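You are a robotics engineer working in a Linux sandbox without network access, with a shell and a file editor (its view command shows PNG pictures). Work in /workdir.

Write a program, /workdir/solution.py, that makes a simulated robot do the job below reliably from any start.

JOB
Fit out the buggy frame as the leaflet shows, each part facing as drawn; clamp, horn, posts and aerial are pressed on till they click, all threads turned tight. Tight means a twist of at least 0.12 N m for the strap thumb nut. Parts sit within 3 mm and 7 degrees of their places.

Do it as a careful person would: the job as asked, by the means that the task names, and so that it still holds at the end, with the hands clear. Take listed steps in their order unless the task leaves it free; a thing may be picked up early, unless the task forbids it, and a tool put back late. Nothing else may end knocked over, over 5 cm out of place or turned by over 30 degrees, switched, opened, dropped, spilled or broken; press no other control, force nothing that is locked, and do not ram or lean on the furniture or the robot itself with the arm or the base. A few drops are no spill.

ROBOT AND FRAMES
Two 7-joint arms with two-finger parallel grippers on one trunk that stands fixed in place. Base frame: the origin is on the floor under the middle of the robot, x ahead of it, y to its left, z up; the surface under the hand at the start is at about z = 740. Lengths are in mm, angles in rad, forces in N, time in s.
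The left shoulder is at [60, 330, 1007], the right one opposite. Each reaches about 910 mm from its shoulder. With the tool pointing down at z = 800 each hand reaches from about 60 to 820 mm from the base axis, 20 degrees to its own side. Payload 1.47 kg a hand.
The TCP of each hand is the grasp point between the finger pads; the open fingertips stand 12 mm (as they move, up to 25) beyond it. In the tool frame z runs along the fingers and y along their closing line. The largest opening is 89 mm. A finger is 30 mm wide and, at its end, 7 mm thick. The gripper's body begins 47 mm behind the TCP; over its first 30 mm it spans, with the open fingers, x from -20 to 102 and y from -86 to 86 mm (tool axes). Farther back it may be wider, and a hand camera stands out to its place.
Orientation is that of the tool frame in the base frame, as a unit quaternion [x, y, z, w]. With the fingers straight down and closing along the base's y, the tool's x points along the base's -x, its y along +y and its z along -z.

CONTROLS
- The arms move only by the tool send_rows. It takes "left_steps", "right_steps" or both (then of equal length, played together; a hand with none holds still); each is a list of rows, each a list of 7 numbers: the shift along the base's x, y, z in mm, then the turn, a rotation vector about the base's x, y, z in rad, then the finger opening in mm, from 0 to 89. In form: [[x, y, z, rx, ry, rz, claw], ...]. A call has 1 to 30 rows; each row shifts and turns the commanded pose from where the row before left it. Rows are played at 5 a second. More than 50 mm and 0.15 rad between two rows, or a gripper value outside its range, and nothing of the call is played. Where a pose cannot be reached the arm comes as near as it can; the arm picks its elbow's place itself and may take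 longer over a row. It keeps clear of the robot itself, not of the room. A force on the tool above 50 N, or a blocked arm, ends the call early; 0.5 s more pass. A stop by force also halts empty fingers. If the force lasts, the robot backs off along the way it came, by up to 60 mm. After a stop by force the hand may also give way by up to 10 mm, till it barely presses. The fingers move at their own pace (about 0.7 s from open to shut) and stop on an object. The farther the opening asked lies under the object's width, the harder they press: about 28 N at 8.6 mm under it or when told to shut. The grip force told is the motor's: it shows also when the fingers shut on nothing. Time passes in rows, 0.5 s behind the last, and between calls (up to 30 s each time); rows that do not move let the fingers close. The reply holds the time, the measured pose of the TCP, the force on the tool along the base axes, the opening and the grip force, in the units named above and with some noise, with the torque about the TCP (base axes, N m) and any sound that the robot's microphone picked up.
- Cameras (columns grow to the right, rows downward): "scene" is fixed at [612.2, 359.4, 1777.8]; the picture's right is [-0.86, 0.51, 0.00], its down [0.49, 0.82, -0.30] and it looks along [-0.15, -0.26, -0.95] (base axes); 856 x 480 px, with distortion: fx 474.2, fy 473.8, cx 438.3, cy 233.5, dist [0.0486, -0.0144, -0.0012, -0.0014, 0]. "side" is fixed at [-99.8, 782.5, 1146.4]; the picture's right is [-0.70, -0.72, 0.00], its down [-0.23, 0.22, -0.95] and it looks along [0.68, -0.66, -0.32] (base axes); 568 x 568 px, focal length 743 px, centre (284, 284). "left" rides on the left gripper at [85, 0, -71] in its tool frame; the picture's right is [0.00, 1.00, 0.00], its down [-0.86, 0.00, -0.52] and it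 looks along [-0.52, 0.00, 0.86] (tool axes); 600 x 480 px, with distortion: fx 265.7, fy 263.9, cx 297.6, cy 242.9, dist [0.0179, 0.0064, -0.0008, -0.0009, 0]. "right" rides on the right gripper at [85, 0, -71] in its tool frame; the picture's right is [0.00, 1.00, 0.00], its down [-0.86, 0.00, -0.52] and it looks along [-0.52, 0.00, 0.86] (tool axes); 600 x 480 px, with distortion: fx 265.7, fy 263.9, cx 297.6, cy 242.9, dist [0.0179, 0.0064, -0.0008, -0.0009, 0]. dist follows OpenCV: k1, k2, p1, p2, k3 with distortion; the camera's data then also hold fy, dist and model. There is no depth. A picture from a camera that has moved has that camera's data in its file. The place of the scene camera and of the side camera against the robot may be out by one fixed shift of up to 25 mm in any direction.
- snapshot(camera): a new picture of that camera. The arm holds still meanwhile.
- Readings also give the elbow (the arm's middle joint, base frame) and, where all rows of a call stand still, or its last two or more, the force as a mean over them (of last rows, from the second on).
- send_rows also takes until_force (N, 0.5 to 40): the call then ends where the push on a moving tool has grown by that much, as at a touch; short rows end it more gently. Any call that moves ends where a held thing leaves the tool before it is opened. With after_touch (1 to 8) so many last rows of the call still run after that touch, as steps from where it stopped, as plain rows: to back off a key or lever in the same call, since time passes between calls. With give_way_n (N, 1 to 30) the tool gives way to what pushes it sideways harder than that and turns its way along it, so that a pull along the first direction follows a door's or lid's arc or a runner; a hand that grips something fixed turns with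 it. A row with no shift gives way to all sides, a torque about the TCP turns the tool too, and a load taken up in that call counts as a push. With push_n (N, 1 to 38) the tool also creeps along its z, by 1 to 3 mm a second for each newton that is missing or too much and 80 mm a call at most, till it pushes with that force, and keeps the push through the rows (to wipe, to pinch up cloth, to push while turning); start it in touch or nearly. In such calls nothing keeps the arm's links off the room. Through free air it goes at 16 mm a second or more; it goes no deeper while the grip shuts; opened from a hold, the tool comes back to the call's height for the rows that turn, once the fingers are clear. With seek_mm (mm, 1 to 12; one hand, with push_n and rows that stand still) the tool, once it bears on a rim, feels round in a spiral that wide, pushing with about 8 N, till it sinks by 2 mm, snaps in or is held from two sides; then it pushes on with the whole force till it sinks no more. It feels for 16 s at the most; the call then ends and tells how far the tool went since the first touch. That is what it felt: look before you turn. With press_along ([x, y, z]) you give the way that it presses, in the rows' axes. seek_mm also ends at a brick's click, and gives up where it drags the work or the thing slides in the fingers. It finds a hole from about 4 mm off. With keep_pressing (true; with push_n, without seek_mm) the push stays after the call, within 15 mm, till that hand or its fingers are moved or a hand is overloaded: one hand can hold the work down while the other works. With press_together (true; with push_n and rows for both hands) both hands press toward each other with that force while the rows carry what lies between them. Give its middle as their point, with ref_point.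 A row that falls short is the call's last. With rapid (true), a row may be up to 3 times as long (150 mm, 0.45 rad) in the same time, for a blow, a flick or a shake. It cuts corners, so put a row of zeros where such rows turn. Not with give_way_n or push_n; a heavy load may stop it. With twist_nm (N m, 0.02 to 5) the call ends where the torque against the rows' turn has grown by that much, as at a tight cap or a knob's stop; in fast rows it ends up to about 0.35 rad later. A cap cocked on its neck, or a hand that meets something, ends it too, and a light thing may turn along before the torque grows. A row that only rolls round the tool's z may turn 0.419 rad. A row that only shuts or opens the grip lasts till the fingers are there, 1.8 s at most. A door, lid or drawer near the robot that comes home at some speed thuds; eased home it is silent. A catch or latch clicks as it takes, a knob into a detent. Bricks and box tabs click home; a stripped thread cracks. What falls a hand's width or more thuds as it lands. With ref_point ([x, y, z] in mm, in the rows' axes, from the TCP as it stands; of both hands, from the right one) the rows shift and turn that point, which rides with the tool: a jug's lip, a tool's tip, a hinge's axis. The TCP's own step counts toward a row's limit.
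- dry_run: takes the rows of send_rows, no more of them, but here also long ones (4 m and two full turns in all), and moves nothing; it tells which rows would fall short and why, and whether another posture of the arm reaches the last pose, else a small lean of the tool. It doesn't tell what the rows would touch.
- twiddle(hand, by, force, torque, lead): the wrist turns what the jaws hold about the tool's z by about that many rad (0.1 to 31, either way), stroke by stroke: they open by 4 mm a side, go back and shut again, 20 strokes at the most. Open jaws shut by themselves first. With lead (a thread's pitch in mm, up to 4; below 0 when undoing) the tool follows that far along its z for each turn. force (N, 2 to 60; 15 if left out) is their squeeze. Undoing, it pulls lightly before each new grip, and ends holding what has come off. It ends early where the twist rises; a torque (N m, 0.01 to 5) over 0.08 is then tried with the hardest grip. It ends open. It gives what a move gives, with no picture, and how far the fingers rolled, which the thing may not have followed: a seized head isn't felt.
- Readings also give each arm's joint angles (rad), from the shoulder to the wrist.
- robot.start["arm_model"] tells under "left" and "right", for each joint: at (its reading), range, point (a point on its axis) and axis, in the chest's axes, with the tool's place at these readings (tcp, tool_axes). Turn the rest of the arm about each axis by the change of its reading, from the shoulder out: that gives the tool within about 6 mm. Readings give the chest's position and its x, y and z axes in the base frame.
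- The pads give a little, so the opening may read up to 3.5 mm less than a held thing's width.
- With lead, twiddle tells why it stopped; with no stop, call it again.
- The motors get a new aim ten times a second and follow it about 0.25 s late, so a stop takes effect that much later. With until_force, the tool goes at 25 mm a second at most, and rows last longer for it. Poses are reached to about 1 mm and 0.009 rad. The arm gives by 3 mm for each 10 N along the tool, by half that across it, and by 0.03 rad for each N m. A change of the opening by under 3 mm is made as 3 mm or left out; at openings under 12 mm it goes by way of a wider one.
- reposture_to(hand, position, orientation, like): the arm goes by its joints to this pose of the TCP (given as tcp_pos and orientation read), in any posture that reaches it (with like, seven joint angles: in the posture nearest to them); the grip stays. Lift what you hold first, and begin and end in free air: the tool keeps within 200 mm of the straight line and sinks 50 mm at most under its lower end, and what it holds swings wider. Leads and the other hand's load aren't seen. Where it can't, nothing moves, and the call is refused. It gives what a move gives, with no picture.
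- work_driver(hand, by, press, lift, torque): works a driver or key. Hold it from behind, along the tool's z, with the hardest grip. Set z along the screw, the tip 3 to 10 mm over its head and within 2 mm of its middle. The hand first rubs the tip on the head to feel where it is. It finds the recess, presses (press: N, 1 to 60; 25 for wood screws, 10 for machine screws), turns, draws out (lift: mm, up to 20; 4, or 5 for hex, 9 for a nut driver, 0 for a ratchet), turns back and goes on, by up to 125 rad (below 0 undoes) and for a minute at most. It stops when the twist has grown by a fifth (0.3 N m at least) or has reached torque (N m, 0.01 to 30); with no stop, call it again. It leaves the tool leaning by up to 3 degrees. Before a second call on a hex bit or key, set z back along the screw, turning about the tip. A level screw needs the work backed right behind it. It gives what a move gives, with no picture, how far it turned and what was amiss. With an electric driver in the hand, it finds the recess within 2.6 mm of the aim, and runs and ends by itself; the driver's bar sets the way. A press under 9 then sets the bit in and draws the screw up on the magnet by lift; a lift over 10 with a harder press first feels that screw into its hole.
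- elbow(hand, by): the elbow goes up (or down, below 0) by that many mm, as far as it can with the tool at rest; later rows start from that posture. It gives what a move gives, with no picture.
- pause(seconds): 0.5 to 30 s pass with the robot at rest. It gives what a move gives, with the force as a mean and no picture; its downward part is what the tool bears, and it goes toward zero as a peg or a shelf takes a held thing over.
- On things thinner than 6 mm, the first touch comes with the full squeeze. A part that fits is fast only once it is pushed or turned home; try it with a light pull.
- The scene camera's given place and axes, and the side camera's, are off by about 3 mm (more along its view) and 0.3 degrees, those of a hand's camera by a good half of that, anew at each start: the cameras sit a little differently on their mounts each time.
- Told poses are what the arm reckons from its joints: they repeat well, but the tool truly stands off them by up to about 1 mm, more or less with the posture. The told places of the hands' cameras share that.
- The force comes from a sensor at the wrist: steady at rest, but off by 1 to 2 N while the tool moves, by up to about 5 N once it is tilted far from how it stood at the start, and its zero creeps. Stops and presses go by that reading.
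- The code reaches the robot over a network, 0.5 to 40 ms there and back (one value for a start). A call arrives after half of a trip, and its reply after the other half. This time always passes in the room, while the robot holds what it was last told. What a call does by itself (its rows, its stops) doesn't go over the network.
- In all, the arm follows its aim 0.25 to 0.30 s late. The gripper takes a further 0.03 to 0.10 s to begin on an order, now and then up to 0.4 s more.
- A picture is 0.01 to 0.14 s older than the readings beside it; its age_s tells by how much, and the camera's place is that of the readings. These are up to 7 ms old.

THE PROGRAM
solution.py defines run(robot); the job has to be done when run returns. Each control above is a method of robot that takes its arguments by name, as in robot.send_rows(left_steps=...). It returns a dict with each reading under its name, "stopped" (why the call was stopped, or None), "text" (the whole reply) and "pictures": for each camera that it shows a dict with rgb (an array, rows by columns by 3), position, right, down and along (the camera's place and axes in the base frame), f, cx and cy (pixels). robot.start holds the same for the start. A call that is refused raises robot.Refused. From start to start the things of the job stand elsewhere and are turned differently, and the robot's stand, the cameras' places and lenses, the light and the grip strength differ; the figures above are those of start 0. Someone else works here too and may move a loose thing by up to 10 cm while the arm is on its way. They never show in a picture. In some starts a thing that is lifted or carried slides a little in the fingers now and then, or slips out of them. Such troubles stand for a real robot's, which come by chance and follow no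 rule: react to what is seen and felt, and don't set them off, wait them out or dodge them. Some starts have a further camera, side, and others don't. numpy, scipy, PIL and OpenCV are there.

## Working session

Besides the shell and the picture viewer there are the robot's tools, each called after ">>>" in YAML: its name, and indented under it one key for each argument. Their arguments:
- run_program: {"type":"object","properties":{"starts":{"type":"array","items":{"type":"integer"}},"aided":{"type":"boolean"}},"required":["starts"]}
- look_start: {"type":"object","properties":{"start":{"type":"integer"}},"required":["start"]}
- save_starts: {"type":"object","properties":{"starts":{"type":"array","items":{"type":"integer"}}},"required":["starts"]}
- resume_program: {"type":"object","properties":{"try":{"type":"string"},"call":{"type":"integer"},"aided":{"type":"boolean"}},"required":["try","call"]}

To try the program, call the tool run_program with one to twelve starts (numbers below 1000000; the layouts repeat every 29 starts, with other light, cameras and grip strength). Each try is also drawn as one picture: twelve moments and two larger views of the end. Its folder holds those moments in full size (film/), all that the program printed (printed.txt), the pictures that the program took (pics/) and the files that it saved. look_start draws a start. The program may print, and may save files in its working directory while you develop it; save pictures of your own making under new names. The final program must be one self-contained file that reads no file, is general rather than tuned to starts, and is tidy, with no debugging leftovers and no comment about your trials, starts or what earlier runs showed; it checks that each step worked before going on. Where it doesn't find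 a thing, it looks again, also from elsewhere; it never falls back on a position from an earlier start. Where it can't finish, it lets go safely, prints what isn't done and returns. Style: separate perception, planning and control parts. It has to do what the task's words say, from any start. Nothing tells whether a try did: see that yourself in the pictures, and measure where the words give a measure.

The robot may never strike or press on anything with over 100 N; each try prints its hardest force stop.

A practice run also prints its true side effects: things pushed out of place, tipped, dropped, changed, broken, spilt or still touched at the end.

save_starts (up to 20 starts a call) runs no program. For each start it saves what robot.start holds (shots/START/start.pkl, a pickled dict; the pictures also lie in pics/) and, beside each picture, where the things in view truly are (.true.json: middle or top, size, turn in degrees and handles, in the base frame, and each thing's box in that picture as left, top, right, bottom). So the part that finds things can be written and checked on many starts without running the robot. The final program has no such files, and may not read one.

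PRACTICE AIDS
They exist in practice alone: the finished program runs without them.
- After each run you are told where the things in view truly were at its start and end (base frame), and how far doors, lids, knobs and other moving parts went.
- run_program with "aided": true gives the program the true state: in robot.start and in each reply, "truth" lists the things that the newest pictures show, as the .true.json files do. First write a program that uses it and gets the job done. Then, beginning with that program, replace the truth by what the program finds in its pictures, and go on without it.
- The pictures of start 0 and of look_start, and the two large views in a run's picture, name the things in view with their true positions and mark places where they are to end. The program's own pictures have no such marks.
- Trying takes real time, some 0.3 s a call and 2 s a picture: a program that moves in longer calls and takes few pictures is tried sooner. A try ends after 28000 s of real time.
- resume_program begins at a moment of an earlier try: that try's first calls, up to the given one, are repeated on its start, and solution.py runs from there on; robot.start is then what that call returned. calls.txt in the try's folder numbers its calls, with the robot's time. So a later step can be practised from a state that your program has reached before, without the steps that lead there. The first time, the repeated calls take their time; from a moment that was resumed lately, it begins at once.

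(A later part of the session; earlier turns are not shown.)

```bash
cd /workdir; sed -n 1,400p dev/src/f_control.py
```

```text
# ======================================================================================
# Control
# ======================================================================================

TABLE = 740.0
TIGHT = 0.18  # N m, the twist that the thumb nuts are turned to
PITCH = 1.0   # mm, of their thread
RUN_DOWN = 27  # rad that a started nut turns at least before it bears on the strap
PRESS = 40    # N, the most that a clicking part is pushed with
SETTLE = 8    # N, a push that a part does not yet slide in the fingers under
GIVE = 0.4    # mm that the arm gives for each N
# Where a part is tried round its seat if it does not go in at once.
SPOTS = [1.1 * np.array([i + j / 2, 0.9 * j, 0]) for i in range(-3, 4) for j in range(-3, 4)]


class Mishap(Exception):
    """A move or a check went wrong; the step can be tried anew."""


# A picture that the reckoning cannot cope with is dealt with like a mishap.
TROUBLES = (Mishap, ArithmeticError, LookupError, ValueError, cv2.error)


class Hand:
    """One arm with its gripper and camera."""

    def __init__(self, robot, side):
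        self.robot, self.side = robot, side
        self.out = 1 if side == "left" else -1
        self.arm, self.camera = Arm(robot.start, side), Camera()
        self.thing = self.hold = self.width = None  # what it holds, its pose in the tool's axes, its width
        self.anchor = None                          # that pose as it was gripped, or last seen to have moved
        self.square = False                         # whether that grip is good for seating the thing
        self.parked = self.clicked = False
        self.claw = 89.0
        self.read(robot.start)

    def read(self, reply):
        self.reply = reply
        orientation = Rotation.from_quat(reply[self.side + "_orientation"])
        self.tool = pose(reply[self.side + "_tcp_pos"], orientation.as_matrix())
        self.angles = np.array(reply[self.side + "_joint angles"])
        self.opening = reply[self.side + "_opening"]
        self.load = reply[self.side + "_contact_force"][2]
        self.clicked |= any(sound in str(reply.get("heard")) for sound in ("snap", "click"))
        if self.thing:
            self.thing.place = self.tool @ self.hold

    def order(self, control, **arguments):
        """Uses one of the robot's controls; tells why it stopped early, if it did."""
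        try:
            self.read(getattr(self.robot, control)(**arguments))
        except self.robot.Refused as refusal:
            raise Mishap(f"the robot refused: {refusal}") from refusal
        return self.reply["stopped"]

    @property
    def slipped(self):
        """Whether the fingers have shut much farther than on the thing that they should hold."""
        return self.thing is not None and self.opening < self.width - min(6, self.width / 2)

    def rows(self, tools):
        return [[*(b[:3, 3] - a[:3, 3]), *rotvec_of(b[:3, :3] @ a[:3, :3].T), self.claw]
                for a, b in zip([self.tool] + tools, tools)]

    def can_follow(self, tools):
        """Whether the robot reckons that the arm gets through these poses."""
        rows = self.rows(tools[::-1][::len(tools) // 30 + 1][::-1])
        try:
            return "fall short" not in self.robot.dry_run(**{self.side + "_steps": rows})["text"]
        except self.robot.Refused:
            return False

    def play(self, tools, claw=None, **options):
        """Goes through poses of the tool, one for each row; tells why it stopped early, if it did."""
        self.claw = self.claw if claw is None else float(np.clip(claw, 0, 89))
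        self.parked = False
        rows = self.rows(tools)
        for first in range(0, len(rows), 30):
            stopped = self.order("send_rows", **{self.side + "_steps": rows[first:first + 30]}, **options)
            if self.slipped:
                raise Mishap(f"the {self.thing.name} slipped")
            if stopped:
                return stopped
        return None

    def follow(self, tools, claw=None):
        """Goes through poses in free air and comes to rest at the last one."""
        stopped = self.play(tools + tools[-1:], claw)
        if stopped:
            raise Mishap(f"the {self.side} hand was {stopped}")
        if np.linalg.norm(self.tool[:3, 3] - tools[-1][:3, 3]) > 6 or angle_between(self.tool, tools[-1]) > 0.06:
            note("short", tools[-1][:3, 3].round(), tools[-1][:3, 2].round(2), self.tool[:3, 3].round(), round(angle_between(self.tool, tools[-1]), 2), self.angles.round(2), brief(self.reply))  # DEV
            raise Mishap(f"the {self.side} hand fell short")

    def go(self, goal, claw=None, step=30):
        self.follow(between(self.tool, goal, step=step) or [goal], claw)

    def feel(self, goal, force, step):
        """Goes to a pose till it touches; tells whether it did."""
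        return bool(self.play(between(self.tool, goal, step=step) or [goal], until_force=force))

    def hover(self, goal):
        """Goes to a pose close by, and corrects what the joints' friction leaves."""
        for _ in range(3):
            self.go(goal)
            if np.linalg.norm(self.tool[:2, 3] - goal[:2, 3]) < 0.35:
                break

    def press(self, force, depth):
        """Presses down from a touch till just after a click, with that force at most and no deeper than depth.

        The arm gives outward under such a load, so the aim leans inward, and any drift is steered out.
        """
        start = aim = self.tool[:3, 3]
        unloaded, down = self.load, 0.17 * unit((self.arm.shoulder - start) * (1, 1, 0)) - Z
        for _ in range(16):
            last = self.clicked
            step = (3 if self.load < unloaded + 30 else 1.5) * down + (start - self.tool[:3, 3]) * (0.7, 0.7, 0)
            aim = aim + step
            if self.play([shifted(self.tool, step)] * 2):
                return
            note(f"({self.load:.0f}N {self.tool[2, 3] - start[2]:.1f}{' click' * self.clicked})", end=" ")  # DEV
            if last or self.load > unloaded + force or self.tool[2, 3] < start[2] - depth:
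                break
        note("press", (self.tool[:3, 3] - start).round(1), self.reply[self.side + "_contact_force"], self.clicked)  # DEV
        self.play([shifted(self.tool, share * (self.tool[:3, 3] - aim)) for share in (0.4, 0.8, 1, 1)])

    def start_thread(self, unloaded):
        """Gives the held nut its first turn under a light push; tells by a light pull whether it has taken."""
        pushing, axis = shifted(self.tool, -2.5 * Z), self.thing.middle
        turns = [turned(pushing, -angle * Z, axis) for angle in np.linspace(0, 2.5, 20)]
        self.play(turns + [shifted(turns[-1], 2.1 * Z)] * 2)
        note("pull", round(unloaded - self.load, 1), (self.tool[:3, 3] - pushing[:3, 3] - 2.5 * Z).round(1), end=" ")  # DEV
        for _ in range(6):
            self.play([shifted(self.tool, 1.5 * Z)] * 3)
            pull = unloaded - self.load
            note(f"({pull:.1f}N {self.tool[2, 3] - pushing[2, 3] - 2.5:.1f})", end=" ")  # DEV
            if pull > 3:
                self.play([shifted(self.tool, -(1 + GIVE * pull) * Z)] * 2)
                return True
        return False

    def grip(self, claw):
        self.play([self.tool] * 2, claw)

    def still_holds(self):
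        """Shuts the fingers anew on the held thing; tells whether it is still between them."""
        self.order("send_rows", **{self.side + "_steps": [[0] * 7] * 2})
        note("still", self.opening, end=" ")  # DEV
        if self.opening < self.width - 3.5:
            self.width, self.square = self.opening + 1, False
        return self.opening > 1.5

    def look(self):
        picture = self.robot.snapshot(camera=self.side)["pictures"][self.side]
        return View(picture, self.camera, self.tool, self.opening)

    def raise_elbow(self):
        if 0.5 < abs(self.angles[2]) < np.pi - 0.5:
            self.order("elbow", hand=self.side, by=150)


class Lookout:
    """Takes the hands about, and keeps the scene up to date with their cameras."""

    # Where the left hand looks from at first: place, yaw and lean. The right one mirrors it.
    SURVEY = [((340, 130, 980), 0, 0), ((340, 390, 980), 0.6, 0), ((540, 300, 1000), 1.57, 0),
              ((540, 50, 1000), 1.57, 0), ((590, 130, 1040), 3.14, 0.42), ((590, 400, 1040), 3.14, 0.42)]

    def __init__(self, robot):
        self.robot = robot
        self.hands = {side: Hand(robot, side) for side in ("left", "right")}
        self.scene = None

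    @property
    def holder(self):
        return next((hand for hand in self.hands.values() if hand.thing), None)

    def travel(self, hand, goal, claw=None):
        for other in self.hands.values():
            if other is not hand:
                self.park(other)
        self.move(hand, goal, claw)

    def route(self, hand, goal, claw=None):
        """The best way to a pose, and whether the arm can follow it."""
        if self.scene is None:
            winding = hand.arm.winding(hand.tool, hand.angles, goal, hand.arm.solve(goal[None])[0][0])
            return between(hand.tool, goal, winding) or [goal], True
        load = few_points(hand.thing.kind.shape, hand.hold, 150) if hand.thing else None
        openings = [hand.opening] if claw is None or abs(claw - hand.opening) < 3 else [hand.opening, claw]
        choices = ways(hand.arm, hand.tool, hand.angles, goal, openings, load, Terrain(self.scene, hand.thing))
        best = next(choices)
        good = next(filter(hand.can_follow, itertools.chain([best], itertools.islice(choices, 14))), None)
        note(*["route", good is not None] * (good is not best), end=" " * (good is not best))  # DEV
        return good or best, good is not None

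    def unwind(self, hand):
        """Takes a hand high up before its shoulder, and the arm into its usual posture."""
        x, y, _ = hand.tool[:3, 3]
        high = tool_pose((np.clip(x, 380, 480), hand.out * max(hand.out * y, 80), 1020), lean_and_yaw(hand.tool)[1])
        hand.play(self.route(hand, high)[0])
        if hand.tool[2, 3] > 900:
            with contextlib.suppress(Mishap):
                hand.order("reposture_to", hand=hand.side, position=list(high[:3, 3]),
                           orientation=list(Rotation.from_matrix(high[:3, :3]).as_quat()),
                           like=list(hand.arm.solve(high[None])[0][0]))
        note("unwound", hand.angles.round(2), brief(hand.reply))  # DEV

    def move(self, hand, goal, claw=None):
        hand.raise_elbow()
        tools, good = self.route(hand, goal, claw)
        if not good or (abs(hand.angles[2]) > 1.4 and not hand.thing):
            self.unwind(hand)
            tools, _ = self.route(hand, goal, claw)
        try:
            hand.follow(tools, claw)
        except Mishap:
            if not hand.slipped:
                hand.arm.barred.append(goal)
            raise

    def park(self, hand):
        if not hand.parked:
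            yaw = hand.out * np.clip(hand.out * lean_and_yaw(hand.tool)[1], 0.7, 3.0)
            self.move(hand, tool_pose(PARK * (1, hand.out, 1), yaw))
            hand.parked = True

    def survey(self):
        """Looks the table over with both hands and finds the things on it; again, from elsewhere, if need be."""
        views = []
        for aside in (0, 40, 80):
            for hand in self.hands.values():
                own = []
                for (x, y, z), yaw, lean in self.SURVEY:
                    self.travel(hand, tool_pose((x, (y + aside) * hand.out, z), yaw * hand.out, -lean * Y), 89)
                    own.append(hand.look())
                hand.camera.calibrate(own)
                views += own
            self.scene = Scene(views, TABLE)
            self.scene.take_stock(views)
            if self.scene.named("frame"):
                return
        raise Mishap("the frame is not found")

    def look_at(self, point, distance, earlier=()):
        """A view of a point, if a hand can get one; a hand that holds something keeps the turn."""
        hands = [self.holder] if self.holder else self.hands.values()
        for farther in (0, 60):
            hand, tool = vantage(hands, Terrain(self.scene, hands[0].thing if self.holder else None), point,
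                                 distance + farther, [view.eye for view in earlier])
            if hand:
                self.travel(hand, tool, None if hand.thing else 89)
                return [hand.look()]
        return []

    def look_twice(self, point):
        """Two close views of a point, from different sides."""
        views = self.look_at(point, 170)
        return views + self.look_at(point, 170, views)

    def sightings(self, name):
        """What may be a missing thing: at and round where it was lost, then round the frame, the faint ones last."""
        scene = self.scene
        middle = np.r_[scene.named("frame")[0].middle[:2], scene.level]
        lost = [np.r_[place[:2], scene.level] for place in scene.lost.get(name, [])]
        points = [middle + (x, y, 0) for x in (-220, -30, 160) for y in (-350, -120, 110, 340)]
        points.sort(key=lambda point: np.linalg.norm(point - (lost or [middle])[-1]))
        region = ROUGH.grown(scene.top, 24) * ROUGH.around(middle, 540) * (scene.unknown < scene.level + 60)
        region *= np.abs(ROUGH.centres[..., 1] - middle[1]) < 470
        for place in lost:
            if sum(np.linalg.norm(place - other) < 15 for other in lost) > 2:
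                region *= 1 - ROUGH.around(place, 25)
        haunts, scene.haunts = scene.haunts, []
        for thing, place in itertools.product(haunts, lost[-1:]):
            if thing.name == name and (region * ROUGH.around(place, 25))[ROUGH.index(thing.middle)]:
                yield thing
        views, faint = [], []
        for point, clear in [(point, 0.35) for point in 3 * lost[-1:]] + [(point, 0.5) for point in points]:
            views = views[-2:] + self.look_at(point, 250, views[-2:])
            if views:
                scene.review(views[-1], point)
                for thing in scene.spot([name], views[-1:], region * ROUGH.around(point, 220), 0.35, usual=False):
                    if thing.score > clear:
                        region *= 1 - ROUGH.around(thing.middle, 12)
                        yield thing
                    else:
                        faint.append(thing)
        for thing in sorted(faint, key=lambda thing: -thing.score):
            if region[ROUGH.index(thing.middle)]:
                region *= 1 - ROUGH.around(thing.middle, 20)
                yield thing

    def hunt(self, name):
        """Finds a missing thing: the first sighting that close views bear out, or else the likeliest one."""
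        studied = []
        for thing in self.sightings(name):
            note("hunted", name, thing.middle.round(), round(thing.score, 2))  # DEV
            self.scene.things.append(thing)
            try:
                views = self.look_twice(thing.middle)
                studied += [thing] if views and self.scene.refit(thing, views) else []
            finally:
                self.scene.things.remove(thing)
            if not self.scene.top[ROUGH.index(thing.middle)]:  # the floor beyond the table's edge looks dark, too
                thing.score *= 0.6
            note("studied", thing in studied, round(thing.score, 2), true_places(self, thing))  # DEV
            if thing in studied and thing.score > 0.52:
                break
        if not studied:
            raise Mishap(f"the {name} is not found")
        self.scene.add([max(studied, key=lambda thing: thing.score)])

    def study(self, thing):
        """Fits a thing that may lean to two close views."""
        views = self.look_twice(thing.middle)
        before = thing.place  # DEV
        if views and not self.scene.refit(thing, views):
            self.lose(thing, views)
        note_fit("studied", Fit(thing.place, thing.score), before, thing.middle); note(true_places(self, thing))  # DEV

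    def lose(self, thing, views):
        """Gives up a thing's place, and looks for it in the views round there."""
        self.scene.forget(thing)
        self.scene.find([thing.name], views, ROUGH.around(thing.middle, 130), 0.6)
        raise Mishap(f"the {thing.name} is not where it was")

    def check_frame(self, view, near, play):
        """Brings the frame's pose up to date from a close view; tells whether that shows it."""
        frame = self.scene.named("frame")[0]
        fit = fit_pose(frame.kind.shape, frame.place, [view], play * np.array([1, 1, 0.2, 0.001, 0.001, 0.006]),
                       [view.gripper + self.scene.bodies(frame)], pivot=carry(inverse(frame.place), near),
                       reach=int(3 + 4 * play))
        note_fit("frame", fit, frame.place, near)  # DEV
        if fit.share > 0.3:
            self.scene.move_frame(fit.place)
        return fit.share > 0.3

    def find_frame(self):
        """Looks for the frame from high above."""
        frame = self.scene.named("frame")[0]
        found = search("frame", frame.kind.rests, self.look_at(frame.middle, 300), ROUGH.around(frame.middle, 170),
                       np.full(ROUGH.size, self.scene.level), [], 4)
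        if found and found[0].score > 0.3:
            note_fit("found frame", Fit(found[0].place, found[0].score), frame.place, frame.middle)  # DEV
            self.scene.move_frame(found[0].place)

    def check_hold(self, hand, view):
        """Measures how the held thing lies in the fingers, in which it may have slid down or tipped."""
        thing, pads = hand.thing, (fingertip(hand.opening) - 6) * Z
        fit = fit_held(Thing(thing.name, hand.tool @ hand.anchor), view, carry(hand.tool, pads),
                       self.scene.bodies(thing))
        note_fit("held", Fit(inverse(hand.tool) @ fit.place, fit.share), hand.hold, pads)  # DEV
        hold = inverse(hand.tool) @ fit.place
        tipped = angle_between(hold, hand.hold) > 0.2
        slid = np.linalg.norm(carry(hold @ inverse(hand.hold), pads) - pads) > 2.8
        if fit.share > 0.3:
            hand.hold, thing.place = hold, fit.place
            hand.anchor = hold if tipped or slid else hand.anchor
        note(true_places(self, thing))  # DEV
        if hand.square and (tipped or fit.share < 0.15):
            hand.square = False
            raise Mishap(f"the {thing.name} is no longer square in the fingers")
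        if fit.share > 0.3 and (tipped or slid):
            raise Mishap(f"the {thing.name} moved in the fingers")


class Handler(Lookout):
    """Picks things up and puts them down."""

    def __init__(self, robot):
        super().__init__(robot)
        self.shunned = []  # poses of the tool that went wrong with the present part

    def plan(self, thing, step):
        """The next leg for a thing, lying or held."""
        for grips in ("square", "skew", "cramped")[bool(self.holder and not self.holder.square):]:
            if leg := Planner(self.hands, self.scene, thing, step, self.shunned, grips).plan():
                return leg
        if not self.holder:
            self.drag(thing)
        raise Mishap(f"there is no way to take the {thing.name} to its seat from where it was")

    def drag(self, thing):
        """Draws a hemmed-in thing into the open with the tips of the shut fingers, to be looked for anew."""
        try:
            if way := thing.score > 0.48 and way_out(self.hands.values(), self.scene, thing):
                hand, tool, shift = way
                note("drag", hand.side, tool[:3, 3].round(), shift.round())  # DEV
                self.travel(hand, shifted(tool, 50 * Z), 0)
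                hand.go(shifted(tool, 8 * Z))
                if hand.feel(shifted(tool, -6 * Z), 3, 1.5):
                    hand.play(between(hand.tool, shifted(hand.tool, shift), step=4), push_n=5)
                    thing.place = shifted(thing.place, shift)
                note("dragged", hand.tool[:3, 3].round(), brief(hand.reply))  # DEV
                hand.go(shifted(hand.tool, 50 * Z), step=12)
        finally:
```

```bash
cd /workdir; sed -n 401,749p dev/src/f_control.py
```

```text
            self.scene.forget(thing)

    def approach(self, thing, step):
        """Brings a hand over the thing and measures where that lies; gives the leg to go with it."""
        if self.scene.unsettled(thing):
            self.study(thing)
        leg = self.plan(thing, step)
        for _ in range(4):
            hand, before = self.hands[leg.side], thing.place
            over, terrain = leg.source @ leg.grip @ pose(-60 * Z), Terrain(self.scene, thing)
            claws = np.minimum(leg.width + np.array([34, 24, PLAY, 6]), 89)
            self.travel(hand, over, next((c for c in claws if terrain.gaps(over[None], c) > 4), claws[-1]))
            view = hand.look()
            self.scene.review(view, thing.middle, thing)
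            if not self.scene.refit(thing, [view]):
                self.lose(thing, [view])
            note_fit("lying", Fit(thing.place, thing.score), before, thing.middle); note(true_places(self, thing))  # DEV
            leg.source = thing.place @ inverse(before) @ leg.source
            if (np.linalg.norm(thing.place[:3, 3] - before[:3, 3]) < 12 and angle_between(thing.place, before) < 0.2
                    and Terrain(self.scene, thing).room(leg.source @ leg.grip, leg.width)):
                return leg
            leg = self.plan(thing, step)
        self.scene.forget(thing)
        raise Mishap(f"no grip on the {thing.name} holds good")

    def grasp(self, thing, leg):
        """Goes down to a thing and grips it; gives the hand, and the load that it felt while empty."""
        hand, goal = self.hands[leg.side], leg.source @ leg.grip
        note(f"== {thing.name}: {leg.side} w{leg.width:.1f} last {leg.last} square {leg.square} cost {leg.cost:.1f} t={hand.reply['clock']}", [round(np.degrees(np.arccos(np.clip(-(p @ leg.grip)[2, 2], -1, 1)))) for p in (leg.source, leg.target)], end=" ")  # DEV
        wide = leg.width + Terrain(self.scene, thing).room(goal, leg.width)
        hand.go(goal @ pose(-45 * Z), wide)
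        unloaded = hand.load
        touched = hand.feel(goal, 4, 4)
        if np.linalg.norm(hand.tool[:3, 3] - goal[:3, 3]) < 3:
            if touched:
                hand.go(shifted(hand.tool, 0.8 * Z))
            hand.grip(0)
            note("grip", hand.opening, touched)  # DEV
            least = leg.width - min(4, leg.width / 2) if leg.square else 2
            if least < hand.opening < leg.width + 2.5:
                off = carry(inverse(hand.tool), goal[:3, 3]) * (1, 0, 1)
                hand.thing, hand.hold = thing, pose(off) @ inverse(leg.grip)
                hand.width, hand.square = leg.width if leg.square else hand.opening + 1, leg.square
                if not leg.square:  # the fingers have drawn it to their middle
                    hand.hold[1, 3] -= carry(hand.hold, thing.kind.shape.middle)[1]
                hand.anchor = hand.hold
                return hand, unloaded
            hand.grip(wide)
        note("missed by", (hand.tool[:3, 3] - goal[:3, 3]).round(1))  # DEV
        self.shunned.append(goal)
        self.scene.forget(thing)
        hand.go(hand.tool @ pose(-60 * Z))
        raise Mishap(f"the fingers missed the {thing.name}")

    def pick(self, thing, leg):
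        """Grips a thing, lifts it and measures how it is held."""
        hand, unloaded = self.grasp(thing, leg)
        gripping = hand.tool
        hand.go(shifted(gripping, 16 * Z), step=6)
        note(f"weight {unloaded - hand.load:.1f}", end=" ")  # DEV
        if unloaded - hand.load > thing.kind.weight + 2:
            self.shunned.append(gripping)
            hand.go(gripping, step=6)
            self.let_go(hand)
            self.check_frame(hand.look(), thing.middle, 3)
            raise Mishap(f"something else comes up with the {thing.name}")
        hand.go(shifted(gripping, 45 * Z))
        self.check_hold(hand, hand.look())

    def let_go(self, hand):
        """Opens a little till the thing is at rest, then as far as there is room, and backs off."""
        room = Terrain(self.scene, hand.thing).room(hand.tool, hand.width)
        hand.thing = None
        hand.play([hand.tool] * 6, hand.width + 3)
        if room > RELEASE:
            hand.grip(hand.width + room)
        hand.play([hand.tool @ pose(-back * Z) for back in (5, 15, 35, 60, 60)])

    def put(self, hand, target):
        """Sets the held thing down on the table."""
        self.travel(hand, shifted(target, 30 * Z) @ inverse(hand.hold))
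        view = hand.look()
        self.scene.review(view, hand.thing.middle, hand.thing)
        self.check_hold(hand, view)
        goal = target @ inverse(hand.hold)
        if not hand.feel(shifted(goal, 6 * Z), 5, 4):
            hand.feel(shifted(goal, -2 * Z), 3, 1)
        note("put", (hand.tool[:3, 3] - goal[:3, 3]).round(1))  # DEV
        self.let_go(hand)

    def put_aside(self, hand, target):
        """Sets the held thing down on the table, and looks how it came to rest."""
        thing = hand.thing
        self.put(hand, target)
        self.scene.forget(thing)
        views = self.look_twice(thing.middle)
        for found in self.scene.find([thing.name], views, ROUGH.around(thing.middle, 50), 0.55, usual=False):
            self.scene.refit(found, views)
            self.scene.lost[thing.name].pop()
            note("rests", round(found.score, 2), found.place[2, :3].round(2), true_places(self, found))  # DEV


class Job(Handler):
    """Fits the parts one after the other."""

    def aim(self, hand, step, variant, play):
        """Measures the frame and the held thing in one view; gives the tool's pose that seats the thing."""
        view = hand.look()
        if not self.check_frame(view, self.scene.seat(step)[:3, 3], play) and play > 1:
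            self.find_frame()
            raise Mishap("the frame is not where it was")
        self.check_hold(hand, view)
        return self.scene.seat(step) @ variant @ inverse(hand.hold)

    def align(self, hand, step, variant):
        """Brings the held thing right over its seat; gives the tool's pose that seats it."""
        self.travel(hand, shifted(self.scene.seat(step) @ variant, (step.entry + 25) * Z) @ inverse(hand.hold))
        goal = self.aim(hand, step, variant, 3)
        for _ in range(3):
            hand.go(shifted(goal, (step.entry + 4) * Z))
            goal = self.aim(hand, step, variant, 0.5)
            if np.linalg.norm(hand.tool[:2, 3] - goal[:2, 3]) < 0.8 and angle_between(hand.tool, goal) < 0.02:
                break
        return goal

    @staticmethod
    def probe(hand, step, goal):
        """Lowers the held thing at its seat, and then round it, till it sinks in; tells whether it did."""
        sunk = {None: 3, "click": 0.65 * step.entry, "thread": step.entry - 0.7}[step.fastening]
        spots = np.array(SPOTS) @ turn(Z * lean_and_yaw(goal)[1]).T
        least, best = np.inf, np.zeros(3)
        for _ in range(13):
            number = np.argmin(np.linalg.norm(spots - best, axis=1) + 0.5 * np.linalg.norm(spots, axis=1))
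            spot, spots = spots[number], np.delete(spots, number, 0)
            hand.hover(shifted(goal, spot + (step.entry + 3) * Z))
            note("over", (hand.tool[:2, 3] - goal[:2, 3]).round(1), end=" ")  # DEV
            hand.feel(shifted(goal, spot - 8 * Z), 3.5, 1.5)
            if sunk < hand.tool[2, 3] - goal[2, 3] < step.entry - 0.5:  # it is partly in, and may only rub
                note("rubs", round(hand.tool[2, 3] - goal[2, 3], 1), end=" ")  # DEV
                hand.feel(shifted(hand.tool, -8 * Z), 4, 1.5)
            height = hand.tool[2, 3] - goal[2, 3]
            note("down", (hand.tool[:3, 3] - goal[:3, 3]).round(1))  # DEV
            if height < sunk or hand.clicked:
                return True
            if height > step.entry + 2.2:  # it meets the rim too early, so it has slid down in the fingers
                hand.hold = inverse(hand.tool) @ shifted(hand.thing.place, (step.entry - height - 1) * Z)
                hand.anchor = hand.hold
                break
            if height < least - 0.6:
                least, best = height, spot
            hand.go(shifted(hand.tool, (step.entry + 3 - height) * Z), step=6)
        return False

    def lower(self, hand, step, variant):
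        """Lowers the held thing into its seat; gives the tool's pose that would have it home."""
        for _ in range(2):
            if step.fastening == "thread":  # the wrist needs room for the nut's first turn
                wrist = hand.arm.solve((self.scene.seat(step) @ variant @ inverse(hand.hold))[None])[0][0, 6]
                variant = variant @ flat_pose(0, 0, 0, max(wrist - 0.2, 0))
            goal = self.align(hand, step, variant)
            unloaded = hand.load
            if self.probe(hand, step, goal) and (step.fastening != "thread" or hand.start_thread(unloaded)):
                return goal
            hand.go(shifted(hand.tool, 15 * Z), step=6)
        hand.square = False
        self.shunned.append(goal)
        raise Mishap(f"the {step.name} does not go into its seat")

    def tighten(self, hand, step):
        """Turns the nut in the fingers down its stud; tells whether it went all the way and is tight."""
        nut, rolled = hand.thing, 0.0
        hand.thing, hand.claw = None, hand.width + 8
        for _ in range(5):
            stopped = hand.order("twiddle", hand=hand.side, by=31, force=15, torque=TIGHT, lead=PITCH)
            note("twiddled", (hand.tool[:3, 3] - self.scene.seat(step)[:3, 3]).round(1), brief(hand.reply))  # DEV
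            rolled += hand.reply["fingers rolled"]
            if "torque" in str(stopped) and rolled > RUN_DOWN:
                hand.thing = nut
                self.let_go(hand)
                return True
            self.check_frame(hand.look(), nut.middle, 2)
            nut.place = self.scene.seat(step)
            hand.feel(tool_pose(nut.place[:3, 3] + (fingertip(hand.width) + 2.2) * Z,
                                lean_and_yaw(hand.tool)[1]), 4, 1.5)
        for _ in range(4):  # it binds: take it off again
            stopped = hand.order("twiddle", hand=hand.side, by=-31, force=15, torque=2 * TIGHT, lead=-PITCH)
            note("undone", (hand.tool[:3, 3] - self.scene.seat(step)[:3, 3]).round(1), hand.opening, brief(hand.reply))  # DEV
            if hand.opening < hand.width + 2:
                hand.thing, hand.claw, hand.square = nut, 0, False
                hand.go(shifted(hand.tool, 30 * Z), step=6)
                break
        return False

    def press_crown(self, hand, step):
        """Presses a part home with the tips of the shut fingers."""
        tool = over_crown(hand.arm, hand.angles, carry(self.scene.seat(step), step.crown))
        self.travel(hand, shifted(tool, 35 * Z), 0)
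        hand.hover(shifted(tool, (step.entry + 3) * Z))
        hand.feel(shifted(tool, -3 * Z), 3, 1.5)
        note("on crown", (hand.tool[:3, 3] - tool[:3, 3]).round(1))  # DEV
        hand.press(PRESS, 6)
        hand.play([shifted(hand.tool, rise * Z) for rise in (10, 25, 40)])
        hand.grip(60)

    def confirm(self, views, thing, step, height=0.0):
        """Measures a thing that was let go on its seat, so high over it; tells whether it sits right.

        A part that is yet to be pressed home may lean; a tall one is measured less closely against the frame.
        """
        self.check_frame(views[0], thing.middle, 3)
        seat = shifted(self.scene.seat(step), height * Z)
        most_off, most_lean = 3.3 if step.name in STAYS else 2.2, 0.2 if step.crown else 0.08
        for least in (0.5, 0.0):
            thing.place = seat
            seen = self.scene.refit(thing, views)
            off, lean, twist = thing.misfit(seat)
            note_fit("seated", Fit(thing.place, thing.score * seen), seat, thing.middle); note(true_places(self, thing))  # DEV
            if seen and thing.score > least and off < most_off and twist < 0.075 and lean < most_lean:
                return True
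            if least:
                views = views + self.look_at(thing.middle, 170, views)
        if not seen:
            self.lose(thing, views)
        return False

    def seat(self, hand, target, step):
        """Sets the held thing into its seat and makes it fast."""
        thing, hand.clicked = hand.thing, False
        goal = self.lower(hand, step, inverse(self.scene.seat(step)) @ target)
        if step.fastening == "thread":
            done = self.tighten(hand, step)
        elif step.crown:
            hand.press(SETTLE, step.entry)
            height = np.clip(hand.tool[2, 3] - goal[2, 3], 1, 3)
            self.let_go(hand)
            if not hand.clicked and self.confirm([hand.look()], thing, step, height):
                self.press_crown(hand, step)
            done = hand.clicked
        elif step.fastening == "click":
            hand.press(PRESS, 9)
            if not hand.clicked:  # it may only stand on the pin, and would fall
                hand.square = False
                self.shunned.append(goal)
                hand.go(shifted(hand.tool, 15 * Z), step=6)
                raise Mishap(f"the {thing.name} does not click")
            self.let_go(hand)
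            done = True
        else:
            self.let_go(hand)
            done = self.confirm([hand.look()], thing, step)
        thing.seated = done
        if step.fastening:
            if done:
                thing.place = self.scene.seat(step)
            self.check_frame(hand.look(), thing.middle, 3)
            note(true_places(self, thing))  # DEV
        if not done:
            raise Mishap(f"the {thing.name} is not home")

    def advance(self, step):
        """Takes a step's part one leg on its way."""
        if self.holder:
            leg = self.plan(self.holder.thing, step)
        else:
            if all(thing.seated for thing in self.scene.named(step.name)):
                self.hunt(step.name)
            thing = min((thing for thing in self.scene.named(step.name) if not thing.seated),
                        key=lambda thing: np.linalg.norm(thing.middle - self.scene.seat(step)[:3, 3]))
            leg = self.approach(thing, step)
            self.scene.haunts = [Thing(thing.name, place) for place in (thing.place, self.scene.seat(step))]
            self.pick(thing, leg)
        if leg.last:
            self.seat(self.holder, leg.target, step)
        else:
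            self.put_aside(self.holder, leg.target)

    def fitted(self, step):
        """The thing that is in a step's seat, if there is one."""
        return next((thing for thing in self.scene.named(step.name)
                     if thing.seated and thing.misfit(self.scene.seat(step))[0] < 10), None)

    def recover(self, step, mishap):
        """Tells of a mishap, and gives up a thing that has left the fingers with it."""
        print(f"{step.name}: {mishap}")
        note(*[__import__("traceback").format_exc()] * (not isinstance(mishap, Mishap)), end="")  # DEV
        if (hand := self.holder) and not hand.still_holds():
            self.scene.forget(hand.thing)
            hand.thing = None

    def fit(self, step):
        """Takes a step's part to its seat, anew after each mishap."""
        self.shunned = []
        for hand in self.hands.values():
            hand.arm.barred = []
        for _ in range(18):
            try:
                self.advance(step)
            except TROUBLES as mishap:
                self.recover(step, mishap)
            if self.fitted(step):
                return
        raise Mishap(f"the {step.name} could not be fitted")

    def recheck(self, step):
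        """Sees to it that a part which stands loosely in its slot has stayed upright, or fits it anew."""
        for _ in range(4):
            try:
                thing = self.fitted(step)
                views = self.look_at(thing.middle, 170)
                if not views or self.confirm(views, thing, step):
                    return
                thing.seated = False
                raise Mishap(f"the {thing.name} leans")
            except TROUBLES as mishap:
                self.recover(step, mishap)
            if not self.fitted(step):
                self.fit(step)
        raise Mishap(f"the {step.name} does not stay upright")

    def withdraw(self):
        """Puts down what is still held, and takes both hands clear."""
        for _ in range(3):
            try:
                if hand := self.holder:
                    leg = Planner(self.hands, self.scene, hand.thing, grips="skew").plan()
                    if leg and hand.still_holds():
                        self.put(hand, leg.target)
                    hand.thing = None
                for hand in self.hands.values():
                    self.park(hand)
                return
            except TROUBLES as mishap:
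                print(f"withdrawing: {mishap}")


def run(robot):
    job = Job(robot)
    tasks = [(job.fit, step) for step in STEPS] + [(job.recheck, step) for step in STEPS if step.name in STAYS]
    try:
        job.survey()
        while tasks:
            task, step = tasks[0]
            task(step)
            tasks.pop(0)
    except TROUBLES as mishap:
        print(f"Giving up: {mishap}.")
    job.withdraw()
    undone = dict.fromkeys(step.name for _, step in tasks)
    print(f"Not done: {', '.join(undone)}." if undone else "All parts are fitted.")
```

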